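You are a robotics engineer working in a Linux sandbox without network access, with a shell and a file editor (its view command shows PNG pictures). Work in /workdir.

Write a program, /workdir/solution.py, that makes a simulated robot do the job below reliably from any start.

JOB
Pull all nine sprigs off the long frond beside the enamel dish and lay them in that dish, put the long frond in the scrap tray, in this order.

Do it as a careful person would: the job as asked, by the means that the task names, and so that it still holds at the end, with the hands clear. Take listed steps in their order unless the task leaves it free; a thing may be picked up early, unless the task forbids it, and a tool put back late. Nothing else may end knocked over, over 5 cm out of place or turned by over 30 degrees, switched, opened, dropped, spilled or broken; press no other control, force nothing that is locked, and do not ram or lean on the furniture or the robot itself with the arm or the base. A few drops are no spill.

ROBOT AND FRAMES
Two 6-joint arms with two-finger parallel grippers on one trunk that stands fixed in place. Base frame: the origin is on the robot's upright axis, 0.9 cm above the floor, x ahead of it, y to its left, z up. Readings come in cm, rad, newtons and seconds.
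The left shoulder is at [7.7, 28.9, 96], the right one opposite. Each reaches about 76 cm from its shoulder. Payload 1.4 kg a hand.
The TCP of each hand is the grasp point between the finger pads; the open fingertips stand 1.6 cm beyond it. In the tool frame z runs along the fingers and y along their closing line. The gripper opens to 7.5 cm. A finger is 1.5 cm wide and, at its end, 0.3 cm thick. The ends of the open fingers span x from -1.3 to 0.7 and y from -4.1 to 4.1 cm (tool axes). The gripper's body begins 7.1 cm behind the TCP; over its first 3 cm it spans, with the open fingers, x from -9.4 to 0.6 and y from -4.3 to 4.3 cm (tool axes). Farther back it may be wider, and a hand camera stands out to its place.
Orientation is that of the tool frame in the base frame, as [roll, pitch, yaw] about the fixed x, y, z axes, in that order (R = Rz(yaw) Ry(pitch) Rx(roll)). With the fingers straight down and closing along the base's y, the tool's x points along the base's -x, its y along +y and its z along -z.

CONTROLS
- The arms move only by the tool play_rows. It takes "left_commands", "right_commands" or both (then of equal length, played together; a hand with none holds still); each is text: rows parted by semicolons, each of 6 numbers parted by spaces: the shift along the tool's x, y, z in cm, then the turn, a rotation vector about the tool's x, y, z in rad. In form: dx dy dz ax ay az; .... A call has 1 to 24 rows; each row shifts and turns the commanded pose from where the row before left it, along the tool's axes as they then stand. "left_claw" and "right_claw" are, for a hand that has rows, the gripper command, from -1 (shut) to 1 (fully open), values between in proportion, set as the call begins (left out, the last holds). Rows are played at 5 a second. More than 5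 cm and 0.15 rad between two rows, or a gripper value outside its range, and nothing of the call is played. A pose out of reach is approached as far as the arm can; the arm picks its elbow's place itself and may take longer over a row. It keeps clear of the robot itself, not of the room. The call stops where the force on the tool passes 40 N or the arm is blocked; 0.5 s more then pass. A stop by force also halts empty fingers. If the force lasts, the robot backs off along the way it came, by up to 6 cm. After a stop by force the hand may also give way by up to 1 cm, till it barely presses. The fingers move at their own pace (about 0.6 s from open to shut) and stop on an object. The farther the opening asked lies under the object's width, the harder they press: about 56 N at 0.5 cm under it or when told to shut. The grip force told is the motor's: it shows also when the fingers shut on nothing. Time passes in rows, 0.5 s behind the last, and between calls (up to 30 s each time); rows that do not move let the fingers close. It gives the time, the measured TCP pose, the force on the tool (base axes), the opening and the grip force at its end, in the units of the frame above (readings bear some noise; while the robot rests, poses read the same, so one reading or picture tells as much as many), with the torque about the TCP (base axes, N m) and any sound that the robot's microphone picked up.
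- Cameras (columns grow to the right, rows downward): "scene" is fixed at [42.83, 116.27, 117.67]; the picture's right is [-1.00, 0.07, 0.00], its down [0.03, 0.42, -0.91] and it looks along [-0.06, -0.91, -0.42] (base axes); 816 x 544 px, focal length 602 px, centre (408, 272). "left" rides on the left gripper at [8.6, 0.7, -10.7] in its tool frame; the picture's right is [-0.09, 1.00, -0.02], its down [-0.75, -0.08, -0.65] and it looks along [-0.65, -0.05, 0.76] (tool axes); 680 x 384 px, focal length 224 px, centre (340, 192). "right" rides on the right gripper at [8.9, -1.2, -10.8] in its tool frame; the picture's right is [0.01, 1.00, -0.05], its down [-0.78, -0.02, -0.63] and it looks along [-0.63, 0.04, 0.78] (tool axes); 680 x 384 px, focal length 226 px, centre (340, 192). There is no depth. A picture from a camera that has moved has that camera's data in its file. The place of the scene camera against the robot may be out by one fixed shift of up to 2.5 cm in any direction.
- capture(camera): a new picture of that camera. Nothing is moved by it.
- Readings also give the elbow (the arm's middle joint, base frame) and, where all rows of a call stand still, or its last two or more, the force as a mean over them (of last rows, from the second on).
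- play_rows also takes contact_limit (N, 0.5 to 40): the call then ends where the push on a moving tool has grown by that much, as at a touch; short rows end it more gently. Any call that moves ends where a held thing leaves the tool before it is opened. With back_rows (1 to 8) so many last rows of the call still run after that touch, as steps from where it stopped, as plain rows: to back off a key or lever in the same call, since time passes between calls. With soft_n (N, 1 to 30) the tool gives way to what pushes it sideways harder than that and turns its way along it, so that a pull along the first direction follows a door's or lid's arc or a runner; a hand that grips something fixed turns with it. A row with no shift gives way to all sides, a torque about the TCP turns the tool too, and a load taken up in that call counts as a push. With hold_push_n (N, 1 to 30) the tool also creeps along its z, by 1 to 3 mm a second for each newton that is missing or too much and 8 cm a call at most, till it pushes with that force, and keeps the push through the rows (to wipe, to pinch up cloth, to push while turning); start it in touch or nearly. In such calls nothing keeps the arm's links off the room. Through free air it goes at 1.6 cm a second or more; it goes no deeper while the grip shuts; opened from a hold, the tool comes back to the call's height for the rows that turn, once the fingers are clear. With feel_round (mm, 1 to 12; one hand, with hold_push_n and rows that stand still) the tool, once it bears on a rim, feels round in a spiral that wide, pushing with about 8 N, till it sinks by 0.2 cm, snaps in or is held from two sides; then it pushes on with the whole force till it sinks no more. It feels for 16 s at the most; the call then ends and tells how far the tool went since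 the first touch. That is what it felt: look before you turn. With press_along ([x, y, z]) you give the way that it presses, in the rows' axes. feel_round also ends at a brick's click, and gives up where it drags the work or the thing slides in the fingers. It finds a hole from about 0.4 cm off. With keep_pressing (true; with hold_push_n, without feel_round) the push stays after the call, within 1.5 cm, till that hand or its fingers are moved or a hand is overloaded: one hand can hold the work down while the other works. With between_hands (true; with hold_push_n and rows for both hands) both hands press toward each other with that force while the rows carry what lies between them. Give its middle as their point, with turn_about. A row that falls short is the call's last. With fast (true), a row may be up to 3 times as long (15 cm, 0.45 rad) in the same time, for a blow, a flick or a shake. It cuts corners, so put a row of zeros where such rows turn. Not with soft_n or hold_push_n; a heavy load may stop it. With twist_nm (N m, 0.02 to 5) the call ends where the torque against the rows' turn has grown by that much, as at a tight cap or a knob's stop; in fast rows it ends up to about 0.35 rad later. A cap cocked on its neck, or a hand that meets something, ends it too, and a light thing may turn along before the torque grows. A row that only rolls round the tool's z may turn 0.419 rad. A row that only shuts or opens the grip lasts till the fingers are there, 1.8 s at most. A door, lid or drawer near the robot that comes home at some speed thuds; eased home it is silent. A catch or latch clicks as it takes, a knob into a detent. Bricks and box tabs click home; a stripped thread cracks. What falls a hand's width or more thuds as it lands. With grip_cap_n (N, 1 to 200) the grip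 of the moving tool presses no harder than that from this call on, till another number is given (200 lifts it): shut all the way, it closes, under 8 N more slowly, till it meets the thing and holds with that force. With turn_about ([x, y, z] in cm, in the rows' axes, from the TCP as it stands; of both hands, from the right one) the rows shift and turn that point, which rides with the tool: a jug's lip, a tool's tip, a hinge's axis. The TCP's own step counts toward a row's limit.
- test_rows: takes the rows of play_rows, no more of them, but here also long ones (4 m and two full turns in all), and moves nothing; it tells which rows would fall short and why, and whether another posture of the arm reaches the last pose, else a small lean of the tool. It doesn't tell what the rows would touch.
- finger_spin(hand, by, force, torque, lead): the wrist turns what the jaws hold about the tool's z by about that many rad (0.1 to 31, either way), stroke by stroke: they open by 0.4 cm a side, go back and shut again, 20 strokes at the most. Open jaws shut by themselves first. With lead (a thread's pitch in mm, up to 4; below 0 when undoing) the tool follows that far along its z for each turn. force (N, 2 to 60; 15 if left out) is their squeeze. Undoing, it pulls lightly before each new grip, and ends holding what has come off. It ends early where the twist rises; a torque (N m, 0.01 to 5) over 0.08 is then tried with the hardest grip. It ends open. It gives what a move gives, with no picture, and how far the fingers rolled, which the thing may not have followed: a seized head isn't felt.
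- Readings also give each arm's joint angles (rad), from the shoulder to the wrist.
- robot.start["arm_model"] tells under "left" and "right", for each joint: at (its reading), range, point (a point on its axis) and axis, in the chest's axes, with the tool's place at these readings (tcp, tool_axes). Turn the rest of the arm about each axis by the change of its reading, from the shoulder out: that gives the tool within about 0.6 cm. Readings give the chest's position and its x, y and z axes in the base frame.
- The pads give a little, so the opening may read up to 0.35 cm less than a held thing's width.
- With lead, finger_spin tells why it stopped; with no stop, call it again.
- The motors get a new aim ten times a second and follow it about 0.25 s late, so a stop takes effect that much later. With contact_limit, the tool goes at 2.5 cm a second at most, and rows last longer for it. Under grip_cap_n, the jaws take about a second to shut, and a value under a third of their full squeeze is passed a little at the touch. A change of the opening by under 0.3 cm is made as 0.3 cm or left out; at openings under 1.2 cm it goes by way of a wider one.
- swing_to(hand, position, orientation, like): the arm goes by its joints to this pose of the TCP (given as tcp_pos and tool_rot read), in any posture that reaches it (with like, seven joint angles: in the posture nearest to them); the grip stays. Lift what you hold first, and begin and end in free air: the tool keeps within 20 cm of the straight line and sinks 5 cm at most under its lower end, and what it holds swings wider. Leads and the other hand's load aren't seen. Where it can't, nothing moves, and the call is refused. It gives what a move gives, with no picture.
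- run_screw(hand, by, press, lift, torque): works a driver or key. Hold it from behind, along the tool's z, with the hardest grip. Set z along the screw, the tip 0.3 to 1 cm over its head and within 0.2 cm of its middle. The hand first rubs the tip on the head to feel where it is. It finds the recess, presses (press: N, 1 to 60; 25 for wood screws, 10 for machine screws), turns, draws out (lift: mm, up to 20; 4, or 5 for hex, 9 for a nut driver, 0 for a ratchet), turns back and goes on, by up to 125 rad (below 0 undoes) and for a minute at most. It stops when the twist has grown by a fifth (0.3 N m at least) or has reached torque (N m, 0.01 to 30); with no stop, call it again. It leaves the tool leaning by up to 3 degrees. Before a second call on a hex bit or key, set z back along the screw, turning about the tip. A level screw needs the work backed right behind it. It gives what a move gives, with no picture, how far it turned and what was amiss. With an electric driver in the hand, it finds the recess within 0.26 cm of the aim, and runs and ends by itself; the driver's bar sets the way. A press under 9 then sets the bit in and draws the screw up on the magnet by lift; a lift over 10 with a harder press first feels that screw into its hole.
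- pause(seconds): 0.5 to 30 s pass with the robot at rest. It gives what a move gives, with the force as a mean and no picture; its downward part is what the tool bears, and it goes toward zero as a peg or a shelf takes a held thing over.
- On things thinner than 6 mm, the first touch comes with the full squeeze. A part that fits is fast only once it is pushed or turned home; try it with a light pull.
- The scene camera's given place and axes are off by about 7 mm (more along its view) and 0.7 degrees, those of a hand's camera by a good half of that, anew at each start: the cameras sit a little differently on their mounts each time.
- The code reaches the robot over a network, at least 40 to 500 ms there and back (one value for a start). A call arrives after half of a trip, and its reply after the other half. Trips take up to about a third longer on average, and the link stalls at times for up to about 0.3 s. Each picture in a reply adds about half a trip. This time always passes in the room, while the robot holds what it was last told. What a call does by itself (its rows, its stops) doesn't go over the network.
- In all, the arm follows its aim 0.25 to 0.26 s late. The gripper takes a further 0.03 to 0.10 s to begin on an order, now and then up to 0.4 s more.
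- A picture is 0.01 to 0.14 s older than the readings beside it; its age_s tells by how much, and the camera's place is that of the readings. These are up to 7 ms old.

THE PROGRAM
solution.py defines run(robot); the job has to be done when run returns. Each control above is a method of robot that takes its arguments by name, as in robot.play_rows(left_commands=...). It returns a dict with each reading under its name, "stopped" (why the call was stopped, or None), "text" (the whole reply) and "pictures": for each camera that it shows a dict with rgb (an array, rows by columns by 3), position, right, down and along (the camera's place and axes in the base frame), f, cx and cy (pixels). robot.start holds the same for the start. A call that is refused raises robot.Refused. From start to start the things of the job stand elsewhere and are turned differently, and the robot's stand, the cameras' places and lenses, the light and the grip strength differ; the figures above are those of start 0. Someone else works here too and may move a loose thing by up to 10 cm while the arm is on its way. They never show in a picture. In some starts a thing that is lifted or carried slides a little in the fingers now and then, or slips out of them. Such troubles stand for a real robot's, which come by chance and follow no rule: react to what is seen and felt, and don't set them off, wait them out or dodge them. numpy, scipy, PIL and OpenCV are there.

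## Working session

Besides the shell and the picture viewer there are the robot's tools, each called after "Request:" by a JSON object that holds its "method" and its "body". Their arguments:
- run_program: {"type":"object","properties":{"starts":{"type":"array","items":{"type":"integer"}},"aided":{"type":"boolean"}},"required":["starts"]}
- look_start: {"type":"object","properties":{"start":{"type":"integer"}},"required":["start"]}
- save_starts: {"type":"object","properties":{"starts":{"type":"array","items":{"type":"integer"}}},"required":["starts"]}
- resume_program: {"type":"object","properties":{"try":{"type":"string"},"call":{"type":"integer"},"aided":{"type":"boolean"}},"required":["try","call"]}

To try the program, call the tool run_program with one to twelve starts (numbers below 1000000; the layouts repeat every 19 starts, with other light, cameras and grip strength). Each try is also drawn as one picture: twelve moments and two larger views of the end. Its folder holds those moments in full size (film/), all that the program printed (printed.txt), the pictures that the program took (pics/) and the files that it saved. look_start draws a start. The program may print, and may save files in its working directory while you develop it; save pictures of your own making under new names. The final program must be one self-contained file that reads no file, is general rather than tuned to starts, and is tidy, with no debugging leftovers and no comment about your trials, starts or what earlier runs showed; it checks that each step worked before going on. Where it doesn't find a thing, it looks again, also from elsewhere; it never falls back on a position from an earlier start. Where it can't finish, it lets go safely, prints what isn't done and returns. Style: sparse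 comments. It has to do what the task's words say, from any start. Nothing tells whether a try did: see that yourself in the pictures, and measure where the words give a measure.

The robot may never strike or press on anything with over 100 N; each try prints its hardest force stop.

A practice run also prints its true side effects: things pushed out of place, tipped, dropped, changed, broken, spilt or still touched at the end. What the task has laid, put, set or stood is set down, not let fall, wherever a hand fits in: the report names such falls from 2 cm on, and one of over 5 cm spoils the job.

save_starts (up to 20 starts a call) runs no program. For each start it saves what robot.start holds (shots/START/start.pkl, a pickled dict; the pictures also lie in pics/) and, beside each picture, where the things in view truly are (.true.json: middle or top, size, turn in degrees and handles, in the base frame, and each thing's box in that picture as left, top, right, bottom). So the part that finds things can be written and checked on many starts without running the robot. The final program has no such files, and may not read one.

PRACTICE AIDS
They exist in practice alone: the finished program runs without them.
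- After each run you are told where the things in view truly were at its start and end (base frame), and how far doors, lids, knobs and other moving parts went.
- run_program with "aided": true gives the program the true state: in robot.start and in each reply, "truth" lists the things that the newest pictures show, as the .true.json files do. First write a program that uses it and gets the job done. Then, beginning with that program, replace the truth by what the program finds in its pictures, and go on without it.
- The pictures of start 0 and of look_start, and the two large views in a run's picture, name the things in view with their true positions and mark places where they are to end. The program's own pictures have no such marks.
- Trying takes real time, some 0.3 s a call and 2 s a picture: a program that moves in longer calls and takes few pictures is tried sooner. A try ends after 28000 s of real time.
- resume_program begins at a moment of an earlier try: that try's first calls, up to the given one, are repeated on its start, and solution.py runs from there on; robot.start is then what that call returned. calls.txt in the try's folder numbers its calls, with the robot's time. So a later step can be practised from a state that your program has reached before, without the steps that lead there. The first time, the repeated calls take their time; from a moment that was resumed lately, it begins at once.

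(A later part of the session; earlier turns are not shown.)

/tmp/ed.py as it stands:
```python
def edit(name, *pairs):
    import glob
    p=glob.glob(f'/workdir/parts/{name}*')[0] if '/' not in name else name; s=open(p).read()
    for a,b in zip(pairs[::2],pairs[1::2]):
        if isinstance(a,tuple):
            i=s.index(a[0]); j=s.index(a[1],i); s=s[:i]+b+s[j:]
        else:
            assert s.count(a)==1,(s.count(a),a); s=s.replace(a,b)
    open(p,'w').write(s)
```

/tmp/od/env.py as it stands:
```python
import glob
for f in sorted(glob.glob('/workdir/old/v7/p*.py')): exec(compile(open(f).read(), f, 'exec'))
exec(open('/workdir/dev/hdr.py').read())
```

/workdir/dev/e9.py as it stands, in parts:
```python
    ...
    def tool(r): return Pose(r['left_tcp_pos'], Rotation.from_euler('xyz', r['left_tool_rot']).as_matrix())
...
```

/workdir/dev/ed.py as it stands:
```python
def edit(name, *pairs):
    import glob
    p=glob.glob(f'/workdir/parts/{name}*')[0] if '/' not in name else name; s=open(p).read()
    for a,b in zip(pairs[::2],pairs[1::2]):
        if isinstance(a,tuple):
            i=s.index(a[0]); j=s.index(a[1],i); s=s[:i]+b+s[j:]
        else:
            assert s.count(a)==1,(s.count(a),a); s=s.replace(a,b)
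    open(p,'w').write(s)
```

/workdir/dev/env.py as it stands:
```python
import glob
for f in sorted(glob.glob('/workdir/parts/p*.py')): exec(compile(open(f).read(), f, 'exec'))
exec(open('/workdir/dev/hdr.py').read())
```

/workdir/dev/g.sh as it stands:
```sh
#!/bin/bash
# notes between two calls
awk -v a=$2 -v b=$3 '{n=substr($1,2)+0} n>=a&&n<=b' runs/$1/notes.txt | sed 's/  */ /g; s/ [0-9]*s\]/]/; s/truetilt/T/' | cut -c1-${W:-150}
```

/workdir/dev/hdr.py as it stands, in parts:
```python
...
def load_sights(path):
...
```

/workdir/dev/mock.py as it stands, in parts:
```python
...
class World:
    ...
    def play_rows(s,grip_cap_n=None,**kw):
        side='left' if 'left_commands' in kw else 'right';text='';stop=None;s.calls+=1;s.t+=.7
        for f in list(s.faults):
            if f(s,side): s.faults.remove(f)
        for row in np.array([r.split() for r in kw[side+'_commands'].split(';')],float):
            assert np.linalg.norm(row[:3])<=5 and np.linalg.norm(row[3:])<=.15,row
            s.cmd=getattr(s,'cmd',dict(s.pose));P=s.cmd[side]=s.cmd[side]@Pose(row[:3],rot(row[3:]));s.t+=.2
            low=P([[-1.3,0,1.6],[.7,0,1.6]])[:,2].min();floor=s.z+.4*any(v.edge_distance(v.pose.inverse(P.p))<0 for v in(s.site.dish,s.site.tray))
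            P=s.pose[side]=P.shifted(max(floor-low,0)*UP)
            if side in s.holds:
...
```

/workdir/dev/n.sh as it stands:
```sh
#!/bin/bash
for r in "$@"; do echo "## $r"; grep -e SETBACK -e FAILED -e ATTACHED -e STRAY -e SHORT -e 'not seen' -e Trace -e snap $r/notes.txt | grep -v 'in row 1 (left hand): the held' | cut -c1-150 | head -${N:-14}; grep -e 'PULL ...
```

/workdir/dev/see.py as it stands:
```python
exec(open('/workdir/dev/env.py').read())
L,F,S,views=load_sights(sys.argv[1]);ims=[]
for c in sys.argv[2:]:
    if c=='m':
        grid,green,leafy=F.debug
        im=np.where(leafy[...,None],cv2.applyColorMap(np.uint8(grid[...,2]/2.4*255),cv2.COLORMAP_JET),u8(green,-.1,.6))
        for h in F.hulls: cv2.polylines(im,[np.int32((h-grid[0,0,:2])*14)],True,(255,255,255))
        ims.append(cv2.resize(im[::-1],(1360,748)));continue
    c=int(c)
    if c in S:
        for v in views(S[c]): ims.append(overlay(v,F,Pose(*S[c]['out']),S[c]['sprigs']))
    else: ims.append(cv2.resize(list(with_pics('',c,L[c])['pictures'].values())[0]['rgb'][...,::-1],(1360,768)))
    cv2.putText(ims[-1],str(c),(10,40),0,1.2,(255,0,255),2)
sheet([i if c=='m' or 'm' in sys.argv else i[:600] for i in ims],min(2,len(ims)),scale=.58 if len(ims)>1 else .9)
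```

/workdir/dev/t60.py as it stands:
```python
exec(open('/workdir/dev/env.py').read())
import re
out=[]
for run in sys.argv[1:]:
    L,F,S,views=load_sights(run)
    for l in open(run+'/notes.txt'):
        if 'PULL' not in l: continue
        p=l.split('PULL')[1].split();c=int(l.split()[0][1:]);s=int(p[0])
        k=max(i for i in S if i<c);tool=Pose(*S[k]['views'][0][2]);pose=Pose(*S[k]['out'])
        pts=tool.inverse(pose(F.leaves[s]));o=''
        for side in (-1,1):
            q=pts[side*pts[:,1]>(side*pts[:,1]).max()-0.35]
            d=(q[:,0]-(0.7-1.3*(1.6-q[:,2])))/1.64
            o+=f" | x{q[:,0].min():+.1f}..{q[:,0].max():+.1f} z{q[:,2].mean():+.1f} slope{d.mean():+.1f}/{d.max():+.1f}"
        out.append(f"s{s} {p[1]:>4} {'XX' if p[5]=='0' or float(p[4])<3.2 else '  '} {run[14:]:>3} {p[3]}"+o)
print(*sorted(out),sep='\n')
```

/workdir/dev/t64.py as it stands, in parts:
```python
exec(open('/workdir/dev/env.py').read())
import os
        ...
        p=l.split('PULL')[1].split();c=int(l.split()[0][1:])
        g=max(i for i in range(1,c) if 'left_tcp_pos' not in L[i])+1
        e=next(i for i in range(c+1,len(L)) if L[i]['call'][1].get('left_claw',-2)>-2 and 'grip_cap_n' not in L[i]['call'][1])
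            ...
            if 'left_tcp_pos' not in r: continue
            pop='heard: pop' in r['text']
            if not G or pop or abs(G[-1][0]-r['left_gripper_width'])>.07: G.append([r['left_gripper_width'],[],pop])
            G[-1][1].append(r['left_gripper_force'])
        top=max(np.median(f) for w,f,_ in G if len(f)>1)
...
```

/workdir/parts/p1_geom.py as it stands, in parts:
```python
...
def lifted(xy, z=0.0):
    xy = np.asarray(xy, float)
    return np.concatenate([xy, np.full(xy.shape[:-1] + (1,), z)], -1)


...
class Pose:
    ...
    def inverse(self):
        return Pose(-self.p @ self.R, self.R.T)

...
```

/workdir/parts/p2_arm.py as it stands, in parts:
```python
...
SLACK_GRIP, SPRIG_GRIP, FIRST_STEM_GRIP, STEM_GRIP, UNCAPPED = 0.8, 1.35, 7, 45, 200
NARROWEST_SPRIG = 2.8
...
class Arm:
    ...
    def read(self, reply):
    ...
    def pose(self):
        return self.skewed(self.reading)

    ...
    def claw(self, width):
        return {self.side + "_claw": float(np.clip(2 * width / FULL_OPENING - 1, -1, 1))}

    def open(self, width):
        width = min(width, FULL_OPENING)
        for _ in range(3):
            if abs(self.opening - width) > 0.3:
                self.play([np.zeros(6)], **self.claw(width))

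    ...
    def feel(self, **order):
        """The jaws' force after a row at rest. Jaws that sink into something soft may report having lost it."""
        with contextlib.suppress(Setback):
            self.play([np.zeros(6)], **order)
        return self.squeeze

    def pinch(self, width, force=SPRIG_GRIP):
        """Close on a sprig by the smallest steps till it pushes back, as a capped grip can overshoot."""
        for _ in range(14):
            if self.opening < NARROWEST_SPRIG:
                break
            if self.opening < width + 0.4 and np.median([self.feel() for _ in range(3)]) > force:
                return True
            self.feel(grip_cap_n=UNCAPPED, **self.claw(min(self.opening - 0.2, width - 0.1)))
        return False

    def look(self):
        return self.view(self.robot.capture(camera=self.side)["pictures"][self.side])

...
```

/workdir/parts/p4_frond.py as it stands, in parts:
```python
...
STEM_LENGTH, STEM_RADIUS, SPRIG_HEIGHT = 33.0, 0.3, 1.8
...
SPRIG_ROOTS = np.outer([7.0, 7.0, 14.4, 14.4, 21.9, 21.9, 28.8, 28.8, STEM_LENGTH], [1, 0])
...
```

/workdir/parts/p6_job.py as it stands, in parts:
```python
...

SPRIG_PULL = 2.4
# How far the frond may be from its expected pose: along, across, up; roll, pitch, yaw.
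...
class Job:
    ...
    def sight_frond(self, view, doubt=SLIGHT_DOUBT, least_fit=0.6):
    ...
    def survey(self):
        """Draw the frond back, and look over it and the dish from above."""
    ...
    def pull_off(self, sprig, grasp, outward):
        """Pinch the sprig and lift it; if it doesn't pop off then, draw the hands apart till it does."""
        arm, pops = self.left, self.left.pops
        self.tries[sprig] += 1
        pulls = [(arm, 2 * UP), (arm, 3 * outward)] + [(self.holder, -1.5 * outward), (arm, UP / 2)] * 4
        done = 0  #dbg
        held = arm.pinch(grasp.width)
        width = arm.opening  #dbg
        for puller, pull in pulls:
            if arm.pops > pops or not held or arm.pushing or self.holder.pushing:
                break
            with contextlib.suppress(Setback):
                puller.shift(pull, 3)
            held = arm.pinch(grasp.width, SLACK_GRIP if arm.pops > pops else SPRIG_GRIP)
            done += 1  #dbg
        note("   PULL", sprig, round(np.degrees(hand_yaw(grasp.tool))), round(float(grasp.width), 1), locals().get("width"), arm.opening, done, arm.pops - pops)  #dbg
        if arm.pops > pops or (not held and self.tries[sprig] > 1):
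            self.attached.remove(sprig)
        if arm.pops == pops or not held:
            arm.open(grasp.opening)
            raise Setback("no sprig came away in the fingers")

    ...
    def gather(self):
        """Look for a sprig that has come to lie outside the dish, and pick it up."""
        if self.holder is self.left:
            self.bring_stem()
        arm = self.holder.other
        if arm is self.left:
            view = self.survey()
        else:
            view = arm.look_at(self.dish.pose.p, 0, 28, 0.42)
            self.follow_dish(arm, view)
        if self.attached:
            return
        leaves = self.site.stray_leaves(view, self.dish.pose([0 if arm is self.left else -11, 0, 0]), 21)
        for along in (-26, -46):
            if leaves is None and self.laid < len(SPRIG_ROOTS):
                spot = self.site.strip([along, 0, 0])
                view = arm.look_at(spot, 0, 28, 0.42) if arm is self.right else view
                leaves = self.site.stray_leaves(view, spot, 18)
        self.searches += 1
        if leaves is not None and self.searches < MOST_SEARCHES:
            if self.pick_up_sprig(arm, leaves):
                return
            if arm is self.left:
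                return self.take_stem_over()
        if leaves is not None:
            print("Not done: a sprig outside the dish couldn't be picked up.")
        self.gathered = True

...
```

```bash
cd /workdir; python3 dev/see.py runs/060_start141 116 477; python3 dev/t60.py runs/060_*
```

```text
s0  105    142 4.35 | x-2.0..+5.0 z-1.2 slope+3.2/+5.1 | x-1.8..-0.2 z-0.1 slope+0.4/+1.0
s0  105    150 4.35 | x-1.6..+4.8 z-1.1 slope+2.8/+4.9 | x-1.4..-0.1 z-0.1 slope+0.5/+1.1
s0  105 XX 143 5.12 | x-1.9..+4.9 z-1.5 slope+3.3/+5.5 | x-1.8..-0.1 z+0.0 slope+0.3/+1.0
s0  105 XX 143 5.12 | x-1.9..+5.1 z-1.1 slope+2.9/+5.0 | x-1.8..-0.1 z+0.0 slope+0.3/+0.9
s0  109    147 4.51 | x-1.5..+4.6 z-1.2 slope+2.3/+4.8 | x-1.4..+0.2 z+0.2 slope+0.5/+1.0
s0  110    148 4.24 | x-1.4..+4.2 z-0.9 slope+1.5/+5.0 | x-1.4..+0.1 z-0.2 slope+0.7/+1.2
s0  115    141 4.32 | x-1.2..+1.1 z-0.5 slope+1.1/+2.6 | x-1.4..+0.0 z+0.0 slope+0.6/+1.0
s1  -99 XX 141 2.7 | x-0.9..-0.2 z+0.1 slope+0.5/+0.7 | x-0.9..+5.2 z-1.1 slope+3.2/+5.1
s1  -99 XX 148 4.51 | x-0.7..-0.1 z+0.2 slope+0.4/+0.6 | x-0.8..+5.2 z-1.0 slope+3.2/+5.0
s1 -105    142 4.15 | x-0.7..+0.7 z+0.1 slope+0.6/+1.7 | x-0.5..+1.1 z-0.3 slope+1.1/+2.6
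s1 -105    143 4.52 | x-1.0..+0.1 z-0.0 slope+0.4/+1.2 | x-0.7..+0.1 z-0.4 slope+1.0/+1.3
s1 -105    150 4.44 | x-1.1..+0.4 z+0.2 slope+0.3/+1.3 | x-0.8..+0.8 z-0.2 slope+0.8/+2.3
s1 -105 XX 147 4.39 | x-1.2..+0.2 z+0.0 slope+0.4/+1.3 | x-1.2..-0.2 z-0.2 slope+0.6/+1.1
s2  -64    142 4.45 | x-1.1..+0.7 z-0.9 slope+1.3/+1.9 | x-2.1..+1.5 z-0.5 slope+0.9/+2.7
s2  -69    143 4.49 | x-1.0..+0.9 z-1.0 slope+1.6/+2.2 | x-4.0..+0.6 z-0.4 slope+0.7/+1.9
s2  -69    147 4.46 | x-1.0..+0.8 z-1.1 slope+1.7/+2.3 | x-1.6..+0.6 z-0.5 slope+0.7/+1.9
s2  -69    148 4.56 | x-1.2..+0.7 z-1.1 slope+1.5/+2.1 | x-4.0..+0.5 z-0.4 slope+0.6/+1.8
s2  -69    150 4.62 | x-1.1..+0.8 z-1.1 slope+1.6/+2.2 | x-4.0..+0.5 z-0.5 slope+0.7/+1.9
s2  115    141 4.39 | x-2.4..+1.5 z+0.4 slope+0.5/+1.6 | x-1.6..+0.1 z-0.6 slope+0.9/+1.6
s3 -110    141 4.25 | x-1.9..+0.5 z+0.4 slope-0.1/+1.1 | x-2.1..+0.9 z-0.4 slope+1.1/+1.9
s3 -110    142 4.15 | x-2.0..+1.2 z+0.3 slope+0.2/+1.6 | x-2.1..+1.1 z-0.4 slope+1.1/+1.9
s3 -110    147 4.1 | x-1.8..+1.4 z-0.1 slope+0.8/+2.0 | x-2.0..+1.2 z-0.7 slope+1.5/+2.3
s3 -110    148 4.22 | x-2.0..+1.4 z+0.1 slope+0.3/+1.7 | x-2.1..+1.1 z-0.6 slope+1.3/+2.1
s3 -110    150 4.37 | x-1.7..+1.5 z+0.1 slope+0.5/+1.9 | x-1.9..+1.3 z-0.5 slope+1.3/+2.2
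s3 -110 XX 143 4.26 | x-1.7..+0.8 z+0.3 slope+0.2/+1.2 | x-1.9..+1.3 z-0.4 slope+1.2/+2.0
s4  -70    141 4.64 | x-0.1..+0.5 z-0.8 slope+1.6/+1.8 | x-2.9..-1.3 z-0.7 slope+0.2/+1.0
s4  -70    142 4.45 | x-0.1..+0.4 z-0.8 slope+1.5/+1.7 | x-3.1..+0.1 z-0.7 slope+0.3/+1.7
s4  -70    143 4.52 | x+0.0..+0.6 z-0.8 slope+1.6/+1.9 | x-2.9..-1.2 z-0.7 slope+0.3/+1.1
s4  -70    147 4.7 | x-0.1..+0.5 z-0.9 slope+1.6/+1.9 | x-2.9..+0.2 z-0.8 slope+0.4/+1.8
s4  -70 XX 143 5.12 | x+0.0..+0.5 z-0.9 slope+1.7/+1.9 | x-2.9..-1.2 z-0.8 slope+0.4/+1.2
s4  -70 XX 143 5.12 | x+0.1..+0.6 z-1.0 slope+1.8/+2.1 | x-2.6..-1.2 z-0.6 slope+0.2/+1.1
s4  105    150 4.62 | x-0.2..+3.6 z-0.6 slope+1.9/+3.6 | x-1.2..-0.7 z+0.1 slope+0.2/+0.4
s4  111    148 4.54 | x+0.3..+1.0 z-0.6 slope+1.7/+1.9 | x-1.2..+0.1 z-0.1 slope+0.4/+1.1
s5 -110    141 4.03 | x-1.7..+0.3 z-0.3 slope+0.7/+1.5 | x-1.8..+4.5 z-0.5 slope+2.1/+4.3
s5 -110    142 4.11 | x-1.6..+0.2 z-0.4 slope+0.8/+1.5 | x-1.9..+4.3 z-0.5 slope+2.1/+4.3
s5 -110    143 4.03 | x-1.5..+0.4 z-0.5 slope+0.9/+1.7 | x-2.0..+4.4 z-0.6 slope+2.0/+4.4
s5 -110    147 3.89 | x-1.6..+0.2 z-0.5 slope+0.9/+1.6 | x-1.9..+4.3 z-0.7 slope+2.1/+4.4
s5 -110    148 3.97 | x-1.6..+0.3 z-0.5 slope+0.9/+1.7 | x-1.8..+4.4 z-0.7 slope+2.2/+4.4
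s5 -110    150 4.14 | x-1.4..+0.3 z-0.4 slope+0.8/+1.6 | x-1.8..+4.4 z-0.5 slope+2.1/+4.2
s6  -65    143 4.06 | x-0.6..+1.0 z-1.0 slope+1.6/+2.5 | x-0.0..+0.8 z-0.9 slope+1.7/+2.0
s6  -65    147 3.89 | x-0.8..+0.9 z-1.3 slope+1.8/+2.5 | x-0.1..+0.6 z-1.0 slope+1.8/+2.0
s6  -65    150 4.26 | x-0.8..+0.8 z-1.0 slope+1.5/+2.3 | x-0.1..+0.7 z-0.8 slope+1.6/+1.9
s6  -70    141 3.98 | x-1.0..+0.7 z-1.2 slope+1.6/+2.3 | x-0.0..+0.8 z-1.1 slope+1.9/+2.1
s6  -70    142 4.11 | x-1.0..+0.6 z-1.0 slope+1.4/+2.2 | x-0.0..+0.7 z-0.9 slope+1.7/+1.9
s6  -70    148 4.01 | x-0.9..+0.8 z-1.2 slope+1.7/+2.5 | x+0.1..+0.8 z-1.1 slope+2.0/+2.2
s7 -115    142 4.45 | x-1.1..+0.2 z-0.1 slope+0.7/+1.3 | x-1.2..+2.3 z-0.6 slope+2.1/+2.8
s7 -115    143 4.32 | x-1.1..+0.2 z-0.3 slope+0.8/+1.5 | x-1.2..+2.4 z-0.8 slope+2.2/+3.1
s7 -115    147 4.22 | x-1.2..+0.1 z-0.2 slope+0.7/+1.3 | x-1.2..+2.3 z-0.7 slope+2.3/+3.0
s7 -115    148 4.24 | x-1.1..+0.2 z-0.2 slope+0.8/+1.4 | x-1.3..+2.4 z-0.8 slope+2.2/+3.1
s7 -115    150 4.16 | x-1.2..+0.2 z-0.1 slope+0.6/+1.2 | x-1.3..+2.3 z-0.6 slope+2.0/+2.9
s7 -115 XX 141 2.51 | x-1.1..+0.2 z-0.3 slope+0.8/+1.4 | x-1.3..+2.3 z-0.8 slope+2.2/+3.1
s8  175    141 4.0 | x-1.8..-0.3 z-0.5 slope+0.6/+1.1 | x-1.3..+0.1 z-0.1 slope+0.6/+1.1
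s8  175    142 4.11 | x-1.2..-0.3 z-0.3 slope+0.7/+1.0 | x-1.2..+0.0 z+0.0 slope+0.6/+0.9
s8  175    143 4.06 | x-1.2..-0.3 z-0.4 slope+0.7/+1.0 | x-1.3..+0.1 z+0.0 slope+0.6/+1.0
s8  175    147 3.96 | x-1.1..-0.3 z-0.4 slope+0.8/+1.0 | x-1.2..+0.1 z-0.1 slope+0.7/+1.0
s8  175    148 4.14 | x-1.4..-0.5 z-0.5 slope+0.7/+0.9 | x-1.5..-0.1 z-0.1 slope+0.5/+1.0
s8  175    150 3.98 | x-1.3..-0.5 z-0.2 slope+0.5/+0.7 | x-1.3..-0.0 z+0.1 slope+0.4/+0.8
```

View /workdir/v/a.png

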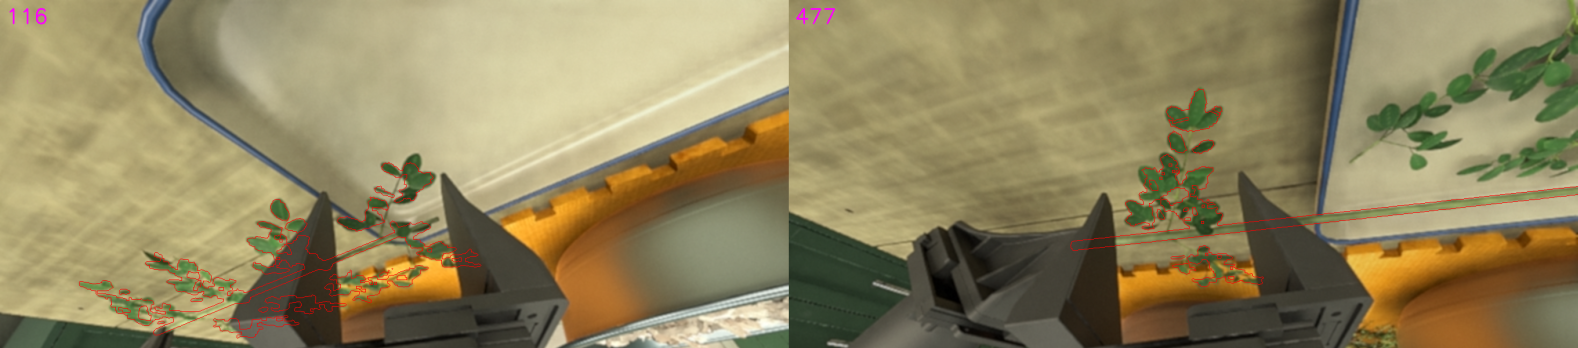

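```bash
cd /workdir; cat > dev/t65.py <<'E'
exec(open('/workdir/dev/env.py').read())
out=[];D=[]
for run in sys.argv[1:]:
    L,F,S,views=load_sights(run)
    for l in open(run+'/notes.txt'):
        if 'PULL' not in l: continue
        p=l.split('PULL')[1].split();c=int(l.split()[0][1:]);s=int(p[0])
        k=max(i for i in S if i<c);tool=Pose(*S[k]['views'][0][2]);pose=Pose(*S[k]['out'])
        from scipy.spatial import ConvexHull
        P=np.vstack([F.leaves[s],lifted(SPRIG_ROOTS[s],STEM_RADIUS)])
        H=ConvexHull(P);w=np.random.default_rng(0).dirichlet([.3,.3,.3],150)
        Q=(w@P[H.simplices]).reshape(-1,3)
        q=tool.inverse(pose(Q));m=(q[:,0]<0.7)&(q[:,0]>-0.3-1.3*(1.6-q[:,2]))
        lo,hi=q[m,1].min(),q[m,1].max()
        G=[];early=False
        for r in L[k+1:c+1]:
            if 'left_tcp_pos' not in r: continue
            if np.abs(np.array(r['call'][1].get('left_commands','0').replace(';',' ').split(),float)).max()>0: break
            early|='heard: pop' in r['text']
            if not G or abs(G[-1][0]-r['left_gripper_width'])>.07: G.append([r['left_gripper_width'],[]])
            G[-1][1].append(r['left_gripper_force'])
        W=np.array([g[0] for g in G]);f=np.array([np.median(g[1]) for g in G])
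        w1=np.interp(1.2,f,W) if f.max()>1.2 else np.nan
        D.append([float(p[2])-w1,hi-lo-w1])
        out.append(f"s{s} {p[1]:>4} {run[14:]:>3} {'POP' if early else '   '} off {(lo+hi)/2:+.2f} w {float(p[2])-w1:.2f} loc {hi-lo-w1:.2f} f0 {f[0]:.1f}")
print(*sorted(out),sep='\n');print(np.nanmean(D,0),np.nanstd(D,0))
E
python3 dev/t65.py runs/060_*
```

```text
s0  105 142     off -0.09 w 0.52 loc 0.44 f0 0.2
s0  105 143     off +0.02 w nan loc nan f0 0.1
s0  105 143     off -0.04 w nan loc nan f0 0.1
s0  105 150     off +0.18 w 0.50 loc 0.40 f0 0.4
s0  109 147     off -0.09 w 0.33 loc 0.15 f0 0.2
s0  110 148     off -0.06 w 0.48 loc 0.49 f0 0.1
s0  115 141     off -0.06 w 0.54 loc 0.55 f0 0.0
s1  -99 141 POP off -0.15 w nan loc nan f0 0.1
s1  -99 148 POP off -0.08 w 0.36 loc 0.32 f0 0.2
s1 -105 142     off -0.12 w 0.52 loc 0.52 f0 0.1
s1 -105 143     off +0.02 w 0.60 loc 0.59 f0 0.1
s1 -105 147 POP off +0.15 w 0.40 loc 0.42 f0 0.2
s1 -105 150     off +0.04 w 0.47 loc 0.46 f0 0.2
s2  -64 142     off -0.11 w 0.17 loc 0.35 f0 0.6
s2  -69 143     off -0.15 w 0.32 loc 0.42 f0 0.4
s2  -69 147     off -0.13 w 0.35 loc 0.43 f0 0.6
s2  -69 148     off -0.18 w 0.44 loc 0.48 f0 0.4
s2  -69 150     off -0.14 w 0.25 loc 0.31 f0 0.4
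s2  115 141     off -0.01 w 0.48 loc 0.50 f0 0.0
s3 -110 141     off +0.05 w 0.46 loc 0.48 f0 0.0
s3 -110 142     off +0.01 w 0.34 loc 0.29 f0 0.9
s3 -110 143 POP off -0.04 w 0.48 loc 0.46 f0 0.0
s3 -110 147     off -0.09 w 0.36 loc 0.34 f0 0.4
s3 -110 148     off -0.10 w 0.33 loc 0.35 f0 0.5
s3 -110 150     off -0.09 w 0.34 loc 0.26 f0 0.5
s4  -70 141     off +0.01 w 0.55 loc 0.51 f0 0.1
s4  -70 142     off -0.08 w 0.47 loc 0.42 f0 0.7
s4  -70 143     off +0.05 w nan loc nan f0 0.1
s4  -70 143     off -0.03 w nan loc nan f0 0.1
s4  -70 143     off -0.15 w 0.49 loc 0.47 f0 0.6
s4  -70 147     off -0.15 w nan loc nan f0 0.4
s4  105 150     off +0.07 w 0.40 loc 0.45 f0 0.1
s4  111 148     off -0.11 w 0.44 loc 0.47 f0 0.8
s5 -110 141     off +0.06 w 0.51 loc 0.43 f0 0.0
s5 -110 142     off +0.08 w 0.30 loc 0.26 f0 0.4
s5 -110 143     off -0.07 w 0.42 loc 0.41 f0 0.2
s5 -110 147     off -0.10 w 0.39 loc 0.39 f0 0.6
s5 -110 148     off +0.08 w 0.38 loc 0.34 f0 0.1
s5 -110 150     off -0.00 w 0.17 loc 0.19 f0 1.0
s6  -65 143     off +0.04 w 0.45 loc 0.44 f0 0.0
s6  -65 147     off -0.03 w 0.49 loc 0.45 f0 0.5
s6  -65 150     off +0.08 w 0.30 loc 0.25 f0 0.4
s6  -70 141     off -0.06 w 0.43 loc 0.47 f0 0.1
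s6  -70 142     off +0.11 w 0.31 loc 0.30 f0 0.5
s6  -70 148     off +0.02 w 0.43 loc 0.45 f0 0.4
s7 -115 141 POP off -0.10 w nan loc nan f0 0.2
s7 -115 142     off -0.04 w 0.28 loc 0.15 f0 0.7
s7 -115 143     off -0.14 w 0.41 loc 0.32 f0 0.5
s7 -115 147     off -0.13 w 0.38 loc 0.28 f0 0.4
s7 -115 148     off -0.10 w 0.50 loc 0.36 f0 0.1
s7 -115 150     off -0.08 w 0.32 loc 0.21 f0 0.7
s8  175 141     off -0.05 w 0.25 loc 0.24 f0 0.5
s8  175 142     off +0.07 w 0.31 loc 0.31 f0 0.3
s8  175 143     off -0.07 w 0.45 loc 0.45 f0 0.1
s8  175 147     off -0.04 w 0.42 loc 0.38 f0 0.2
s8  175 148     off +0.04 w 0.33 loc 0.38 f0 0.3
s8  175 150     off +0.06 w 0.40 loc 0.43 f0 0.3
[0.4  0.38] [0.09 0.1 ]
```

```bash
cd /workdir; W=200 bash dev/g.sh 060_start143 720 800; grep -n "def leafiness" -A22 parts/p4*; grep -n "def track" -A48 parts/p4*
```

```text
[725] PULL 0 105 5.2 5.12 5.12 0 0
[726] SETBACK no sprig came away in the fingers
[727] == gather
[731] stem [ 0.9 -1.12 0. 0. 0. 0.04] [ 5.8 32.8] [33.0]
[731] sight 0.85 x [0. 0. 0.] [0. 0. 0.] ERR [ 0.48 -0.96 -0.56] yaw -1.6 T 2 tilt [-0.1 -0.1]
[731] strays? 0.0 0.0 False
[731] strays? 1.36 1.36 False
[731] strays? 0.64 0.64 False
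[731] == take_stem_over
[731] MEET left [] cost 0.6 at [-19.5 1.5 5.02] 91.64 tips [22.5 0. -0.59] -180.0 [-0.3 0. ] w 0.6 2.4
[736] stem [ 0. -0.56 0. -0. -0. -0. ] [ 0.8 32.8] []
[736] sight 0.98 x [0. 0. 0.] [0. 0. 0.] ERR [ 1.18 -0.42 -0.46] yaw -1.3 T 2 tilt [-0. 0.2]
[738] stem [-0.18 1.61 0. -0. -0. -0.01] [ 0.4 32.8] [33.0]
[738] sight 1.0 x [0. 0. 0.] [0. 0. 0.] ERR [-0.31 -0.63 -0.45] yaw -1.7 T 2 tilt [-0. 0.2]
[740] stem [ 0. -0.08 -0. 0. 0. -0. ] [ 1.4 30. ] []
[740] sight 1.0 x [0. 0. 0.] [0. 0. 0.] ERR [-0.23 -0.63 -0.45] yaw -1.7 T 2 tilt [-0. 0.2]
[740] line_up 3.6 [ 0.29 -0.14 -0.33] [ 0.2 0.5 -0. ]
[744] stem [0. 0. 0. 0. 0. 0.] [ 0. 30.8] []
[744] sight 1.0 x [0. 0. 0.] [0. 0. 0.] ERR [-0.23 -0.63 -0.45] yaw -1.7 T 2 tilt [-0. 0.2]
[744] line_up 0.0 [-0.06 0.06 -0.11] [-0.2 0. 0.1]
[746] width 0.49
[750] == scrap_stem
[755] vessel not seen Tray (np.int64(126), np.int64(132), np.float64(0.22))
[758] HEARD play_rows heard: pop
[760] tray ERR [ 0.13 0.19 -0.2 ] yaw -1.0 T 0 stem ERR [ 0.26 0.36 -0.85] yaw -2.1 truetilt 18
[768] touched True 0.38
[768] stem ERR [ 0.21 0.49 -0.84] yaw -1.7 T 19
[770] == locate_frond
[772] spot 0.55 [36.11 49.69 76.19] -83.96
[774] stem [ 0.52 0.24 0.01 -0. -0. -0.01] [ 0.4 32.8] [0, 33.0]
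[774] sight 0.99 x [0. 0. 0.] [0. 0. 0.] ERR [-0.09 0.3 -0.3 ] yaw -2.4 T 0 tilt [ 0. -0.]
[774] stem [-0.02 -0.08 0. 0. -0. 0. ] [ 0. 32.8] [0, 33.0]
[774] sight 1.0 x [0. 0. 0.] [0. 0. 0.] ERR [-0.18 0.31 0.07] yaw -2.2 T 0 tilt [0. 0.]
[774] located ERR [-0.18 0.31 0.06] yaw -2.2 T 0 in tray frame [ 16.68 0.29 0.59 -16.3 -0.91 0.59] tray ERR [ 0.02 -0.1 -0.07] yaw -1.3 truetilt 0
[774] cpu 92.06
223:    def leafiness(self, view, pose):
224-        """How leafy each sprig's place looks; nan where it is mostly hidden or seen too flatly."""
225-        image = np.where(view.clutter | view.near_hand, np.nan, view.leaf)
226-        values = np.full(len(self.leaves), np.nan)
227-        for sprig, leaves in enumerate(map(pose, self.leaves)):
228-            seen = view.sample(image, leaves[None])
229-            if np.isfinite(seen).mean() > 0.4 and unit(view.camera.p - leaves.mean(0))[2] > 0.55:
230-                values[sprig] = np.nanmean(seen)
231-        return values
232-
233-
234-def track_stem(view, pose, about, spread):
235-    """As Frond.track, for the bare stem: the picture is searched for its line, and that line for its ends."""
236-    image = view.uncluttered(view.stalk, 2)
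237-    camera = pose.inverse(view.camera.p)
238-    along, offsets = np.arange(-6, STEM_LENGTH + 6, 0.2), np.arange(-6, 6, 0.08)
239-    axis = lifted(np.outer(along, [1, 0]), STEM_RADIUS)
240-    normal = unit(np.cross([1, 0, 0], camera - axis[0]))
241-    grid = axis + offsets[:, None, None] * normal
242-    stalk = view.sample(image, pose(grid))
243-    signs = ndimage.gaussian_filter1d(np.nan_to_num(stalk - 0.3), 1.2, axis=0)
244-    on_stem, columns = np.abs(along - STEM_LENGTH / 2) < STEM_LENGTH / 2, np.arange(len(along))
245-    weight = on_stem / np.linalg.norm(axis - camera, axis=1)
204:    def track(self, view, pose, sprigs, about, spread):
205-        """Refine a pose until the drawn frond covers the pictured one; also tells how well it does.
206-
207-        spread is the doubt about the pose: shifts along and turns about the frond's axes at a point.
208-        """
209-        self.last = [np.zeros(6)]  #dbg
210-        if not sprigs:
211-            return track_stem(view, pose, about, spread)
212-        cloud, x = self.cloud(sprigs), np.zeros(6)
213-        for softness in np.geomspace(1.3, 0.1, 16):
214-            now = pose @ Pose().turned(x[3:], about).shifted(x[:3])
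215-            where, slope, drawn, seen, share = compare(view, now, *cloud, softness)
216-            change = -np.c_[slope, np.cross(where - about, slope)]
217-            weight = 80 * share / ((0.25 * drawn.max(initial=0.01)) ** 2 + (seen - drawn) ** 2)
218-            x += np.linalg.solve(np.diag(spread ** -2) + change.T * weight @ change,
219-                                 change.T * weight @ (seen - drawn) - x / spread ** 2)
220-        self.last = [x]  #dbg
221-        return pose @ Pose().turned(x[3:], about).shifted(x[:3]), likeness(drawn, seen, share)
222-
223-    def leafiness(self, view, pose):
224-        """How leafy each sprig's place looks; nan where it is mostly hidden or seen too flatly."""
225-        image = np.where(view.clutter | view.near_hand, np.nan, view.leaf)
226-        values = np.full(len(self.leaves), np.nan)
227-        for sprig, leaves in enumerate(map(pose, self.leaves)):
228-            seen = view.sample(image, leaves[None])
229-            if np.isfinite(seen).mean() > 0.4 and unit(view.camera.p - leaves.mean(0))[2] > 0.55:
230-                values[sprig] = np.nanmean(seen)
231-        return values
232-
233-
234:def track_stem(view, pose, about, spread):
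235-    """As Frond.track, for the bare stem: the picture is searched for its line, and that line for its ends."""
236-    image = view.uncluttered(view.stalk, 2)
237-    camera = pose.inverse(view.camera.p)
238-    along, offsets = np.arange(-6, STEM_LENGTH + 6, 0.2), np.arange(-6, 6, 0.08)
239-    axis = lifted(np.outer(along, [1, 0]), STEM_RADIUS)
240-    normal = unit(np.cross([1, 0, 0], camera - axis[0]))
241-    grid = axis + offsets[:, None, None] * normal
242-    stalk = view.sample(image, pose(grid))
243-    signs = ndimage.gaussian_filter1d(np.nan_to_num(stalk - 0.3), 1.2, axis=0)
244-    on_stem, columns = np.abs(along - STEM_LENGTH / 2) < STEM_LENGTH / 2, np.arange(len(along))
245-    weight = on_stem / np.linalg.norm(axis - camera, axis=1)
246-
247-    ends = np.indices((len(offsets),) * 2).reshape(2, -1).T
248-    sway = np.c_[[normal] * 2, np.cross(axis[[0, -1]] - about, normal)] * spread
249-    surprise = dot(offsets[ends] @ np.linalg.inv(sway @ sway.T + 0.3 * np.eye(2)), offsets[ends])
250-    lines = np.linspace(*ends.T, len(along), axis=1).round().astype(np.int16)
251-    rows = lines[(signs[lines, columns] @ weight / weight.sum() - 0.003 * surprise).argmax()]
252-    line, profile = grid[rows, columns], stalk[rows, columns]
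253-    seen = np.isfinite(profile)
254-    found = np.flatnonzero(on_stem & (profile > 0.3))
255-    if len(found) < 25:
256-        return pose, 0.0
257-    plane = unit(np.cross(line[0] - camera, line[-1] - camera))
258-    marks = [(axis[i], plane / 0.05) for i in found[[0, -1]]]
259-    for end, way in ((0, -1), (STEM_LENGTH, 1)):
260-        i = (way * np.cumsum(signs[rows, columns]) - 0.1 * (along - end) ** 2).argmax()
261-        if seen[max(i - 6, 0):i + 7].all() and abs(along[i] - end) < 4 < abs(about[0] - end):
262-            marks.append(([end, 0, STEM_RADIUS], np.cross(plane, unit(line[i] - camera)) / 0.3))
263-
264-    def moved(x):
265-        return Pose().turned(x[3:] * spread[3:], about).shifted(x[:3] * spread[:3])
266-
267-    points, normals = map(np.array, zip(*marks))
268-    x = least_squares(lambda x: np.r_[dot(moved(x)(points) - camera, normals), x], np.zeros(6)).x
269-    note("    stem", x * spread, along[found[[0, -1]]], [m[0][0] for m in marks[2:]])  #dbg
270-    return pose @ moved(x), np.average(profile[seen] > 0.3, weights=weight[seen])
271-
272-
273-def polygon_points(corners, step=0.1):
274-    sides = [np.linspace(a, b, int(np.linalg.norm(b - a) / step) + 1, endpoint=False)
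275-             for a, b in zip(corners, np.roll(corners, -1, 0))]
276-    return lifted(np.vstack(sides))
277-
278-
279-def likeness(drawn, seen, share):
280-    return share @ (drawn * seen) / np.sqrt((share @ drawn ** 2) * (share @ seen ** 2) + 1e-4)
281-
282-
```

```bash
cd /workdir; mkdir -p old/v9 && cp parts/* old/v9/; cat > /tmp/e.py <<'E'
exec(open('/workdir/dev/ed.py').read())
edit('p2',
'''        """Close on a sprig by the smallest steps till it pushes back, as a capped grip can overshoot."""''',
'''        """Close to a width, then by the smallest steps till the sprig pushes back; a capped grip can overshoot."""''',
'''            self.feel(grip_cap_n=UNCAPPED, **self.claw(min(self.opening - 0.2, width - 0.1)))''',
'''            width = min(self.opening - 0.24, width - 0.05)
            self.feel(grip_cap_n=UNCAPPED, **self.claw(width))''')
edit('p6',
'SPRIG_PULL = 2.4','SPRIG_PULL, SPRIG_GIVE = 2.4, 0.35',
'held = arm.pinch(grasp.width)\n','held = arm.pinch(grasp.width - SPRIG_GIVE)\n',
'held = arm.pinch(grasp.width, SLACK','held = arm.pinch(arm.opening, SLACK',
'(not held and self.tries[sprig] > 1)','(arm.opening < NARROWEST_SPRIG and self.tries[sprig] > 1)',
'''            view = self.survey()
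        else:''','''            view = self.survey()
            if arm.pops < len(SPRIG_ROOTS) and not self.setbacks:
                self.sight_frond(self.holder.look())
        else:''')
E
python3 /tmp/e.py; cat dev/build.py; grep -n RESUME -B2 -A12 dev/hdr.py | head -70
```

```text
import sys, glob, re
mode = sys.argv[1] if len(sys.argv) > 1 else 'dev'
src = "".join(open(f).read().rstrip('\n') + "\n\n\n" for f in sorted(glob.glob('/workdir/parts/p*.py'))).rstrip('\n') + "\n"
if mode == 'final':
    src = "".join(l for l in src.splitlines(True) if not l.rstrip().endswith('#dbg'))
else:
    for f in sys.argv[2:]: src += "\n" + open(f).read()
    src += open('/workdir/dev/wrap.py').read()
compile(src, 'solution.py', 'exec')
open('/workdir/solution.py', 'w').write(src)
print(len(src.splitlines()), 'lines')
```

```bash
cd /workdir; cat dev/wrap.py; grep -n "def note" -A10 dev/hdr.py
```

```text
# ---- dev wrapper
import pickle, time, traceback
np.set_printoptions(linewidth=200, suppress=True, precision=2)
LOG = []; NOTES = []; TRUTH = {}; STATE = {}
SNAPS = {}
def freeze(job):
    import io
    f = io.BytesIO()
    class P(pickle.Pickler):
        def persistent_id(s, o):
            if o is job.left.robot: return 'robot'
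            if isinstance(o, type) and globals().get(o.__name__) is o: return o.__name__
            if isinstance(o, np.ndarray) and o.nbytes > 20000:
                key = f'#{hash(o.tobytes())}'; SNAPS.setdefault(key, o.copy()); return key
    P(f).dump(job.__dict__); return f.getvalue()
def thaw(job, robot, run, call):
    import io
    store = pickle.load(open(f'/workdir/runs/{run}/snaps.pkl', 'rb'))
    class U(pickle.Unpickler):
        def persistent_load(s, name): return robot if name == 'robot' else store[name] if name[0] == '#' else globals()[name]
    old = U(io.BytesIO(store[max(k for k in store if isinstance(k, int) and k <= call)])).load()
    for k, v in old.items():
        if k in ('left', 'right'): v.__dict__ = {**job.__dict__[k].__dict__, **v.__dict__}
        job.__dict__[k] = v
if 'RESUME' in globals():
    _init = Job.__init__
    def init(self, robot):
        _init(self, type('R', (), {'start': pickle.load(open('/workdir/shots/0/start.pkl', 'rb'))})); thaw(self, robot, *RESUME)
    Job.__init__ = init
def note(*a):
    if a[0] == '==': SNAPS[len(LOG) - 1 + globals().get('RESUME', (0, 0))[1]] = freeze(STATE['job'])
    t = next((r['t'] for r in LOG[::-1] if 't' in r), 0)
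    NOTES.append(f"[{len(LOG) - 1} {t:.0f}s] " + " ".join(str(np.round(x, 2) if isinstance(x, (float, np.floating)) else x) for x in a))
    if STATE.get('echo'): print(NOTES[-1])
def keep(r):
    for p in (r.get('pictures') or {}).values(): p['index'] = len(LOG)
    for t in r.get('truth') or []:
        if 'top' in t and 'centre' not in t: t = {**t, 'centre': list(np.array(t['top']) + [0, 0, 1.35]), 'tilt': 0}
        TRUTH[t['name'] if t['name'] != 'leafy sprig' else tuple(t['size'][:2])] = t
    LOG.append({k: ({c: {a: (b if a != 'rgb' or STATE.get('offline') else cv2.imencode('.png', np.asarray(b), [cv2.IMWRITE_PNG_COMPRESSION, 1])[1]) for a, b in p.items()} for c, p in v.items()} if k == 'pictures' else v) for k, v in r.items()})
def truth_error(pose, at=(0, 0, 0), name='long frond'):
    if name not in TRUTH: return ''
    f = TRUTH[name]; a = np.radians(f['yaw'])
    mid = {'long frond': [16.5, 0, .3], 'enamel dish': [0, 0, 1.5], 'scrap tray': [0, 0, 1.75]}[name]
    return f"ERR {pose(mid) - f['centre']} yaw {np.degrees(wrap(2 * (pose.yaw - a)) / 2):.1f} truetilt {f['tilt']}"
class Logged:
    def __init__(s, robot):
        s.robot = robot; s.start = robot.start; s.Refused = robot.Refused; keep(robot.start)
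    def __getattr__(s, name):
        def call(**kw):
            r = getattr(s.robot, name)(**kw); keep({**r, 'call': (name, kw)})
            for line in r['text'].splitlines():
                if line.startswith('heard'): note('     HEARD', name, line)
            for side in ('left', 'right'):
                if r.get(side + '_gripper_width', 0) > 1.0 and r.get(side + '_gripper_force', 0) > 6: note('     FORCE', side, r[side + '_gripper_width'], r[side + '_gripper_force'])
            return r
        return call
SIGHTS = []
def flat(p): return (p.p, p.R)
if 'Frond' in globals():
    _track = Frond.track
    def track(self, view, pose, sprigs, about, spread):
        out = _track(self, view, pose, sprigs, about, spread); views = [view]
        STATE['model'] = (self.leaves, self.hulls, self.debug)
        SIGHTS.append(dict(call=len(LOG) - 1, views=[(v.picture['index'], flat(v.camera), flat(v.tool), v.opening, np.packbits(v.clutter)) for v in views],
                           pose=flat(pose), sprigs=list(sprigs), about=about, spread=spread, out=flat(out[0]), likeness=out[1]))
        return out
    Frond.track = track
_run = run
def run(robot):
    t0 = time.process_time()
    try: _run(Logged(robot))
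    except BaseException: note(traceback.format_exc()); print(traceback.format_exc()[-600:])
    finally:
        note('cpu', time.process_time() - t0)
        if True:
            pickle.dump(SNAPS, open('snaps.pkl', 'wb')); pickle.dump(LOG, open('log.pkl', 'wb')); pickle.dump((STATE.get('model'), SIGHTS), open('sights.pkl', 'wb')); open('notes.txt', 'w').write("\n".join(NOTES) + "\n")
3:def note(*a): print(*[np.round(x, 2) if isinstance(x, (float, np.floating)) else x for x in a])
4-def load(path):
5-    L = pickle.load(open(path + '/log.pkl', 'rb')); cur = {}; out = []
6-    for r in L:
7-        cur = {**cur, **r}; out.append(cur)
8-    return out
9-def things(r, name): return [x for x in r['truth'] if x['name'] == name]
10-def true_frond(r):
11-    f = things(r, 'long frond')[0]; a = np.radians(f['yaw'])
12-    return Pose.level(np.array(f['centre']) - 16.5*heading(a) - .3*UP, a)
13-class Fake:
```

```bash
cd /workdir; diff -r old/v9 parts; ls runs | tail -3
```

```text
diff -r old/v9/p2_arm.py parts/p2_arm.py
217c217
<         """Close on a sprig by the smallest steps till it pushes back, as a capped grip can overshoot."""
---
>         """Close to a width, then by the smallest steps till the sprig pushes back; a capped grip can overshoot."""
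223c223,224
<             self.feel(grip_cap_n=UNCAPPED, **self.claw(min(self.opening - 0.2, width - 0.1)))
---
>             width = min(self.opening - 0.24, width - 0.05)
>             self.feel(grip_cap_n=UNCAPPED, **self.claw(width))
diff -r old/v9/p6_job.py parts/p6_job.py
3c3
< SPRIG_PULL = 2.4
---
> SPRIG_PULL, SPRIG_GIVE = 2.4, 0.35
362c362
<         held = arm.pinch(grasp.width)
---
>         held = arm.pinch(grasp.width - SPRIG_GIVE)
369c369
<             held = arm.pinch(grasp.width, SLACK_GRIP if arm.pops > pops else SPRIG_GRIP)
---
>             held = arm.pinch(arm.opening, SLACK_GRIP if arm.pops > pops else SPRIG_GRIP)
372c372
<         if arm.pops > pops or (not held and self.tries[sprig] > 1):
---
>         if arm.pops > pops or (arm.opening < NARROWEST_SPRIG and self.tries[sprig] > 1):
420a421,422
>             if arm.pops < len(SPRIG_ROOTS) and not self.setbacks:
>                 self.sight_frond(self.holder.look())
060_start147
060_start148
060_start150
```

```bash
cd /workdir; python3 dev/build.py dev; timeout 500 python3 dev/mock.py none 3 2>&1 | tail -3
```

```text
1949 lines
3 in dish 9 stem -2.4 regrips 1 540s 396 calls 72 pics cpu 28 pick_up_frond/frond-rim:1.19 lay/bowl left:-0.6 pluck/hands:1.47 pluck/frond-left:1.01
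```

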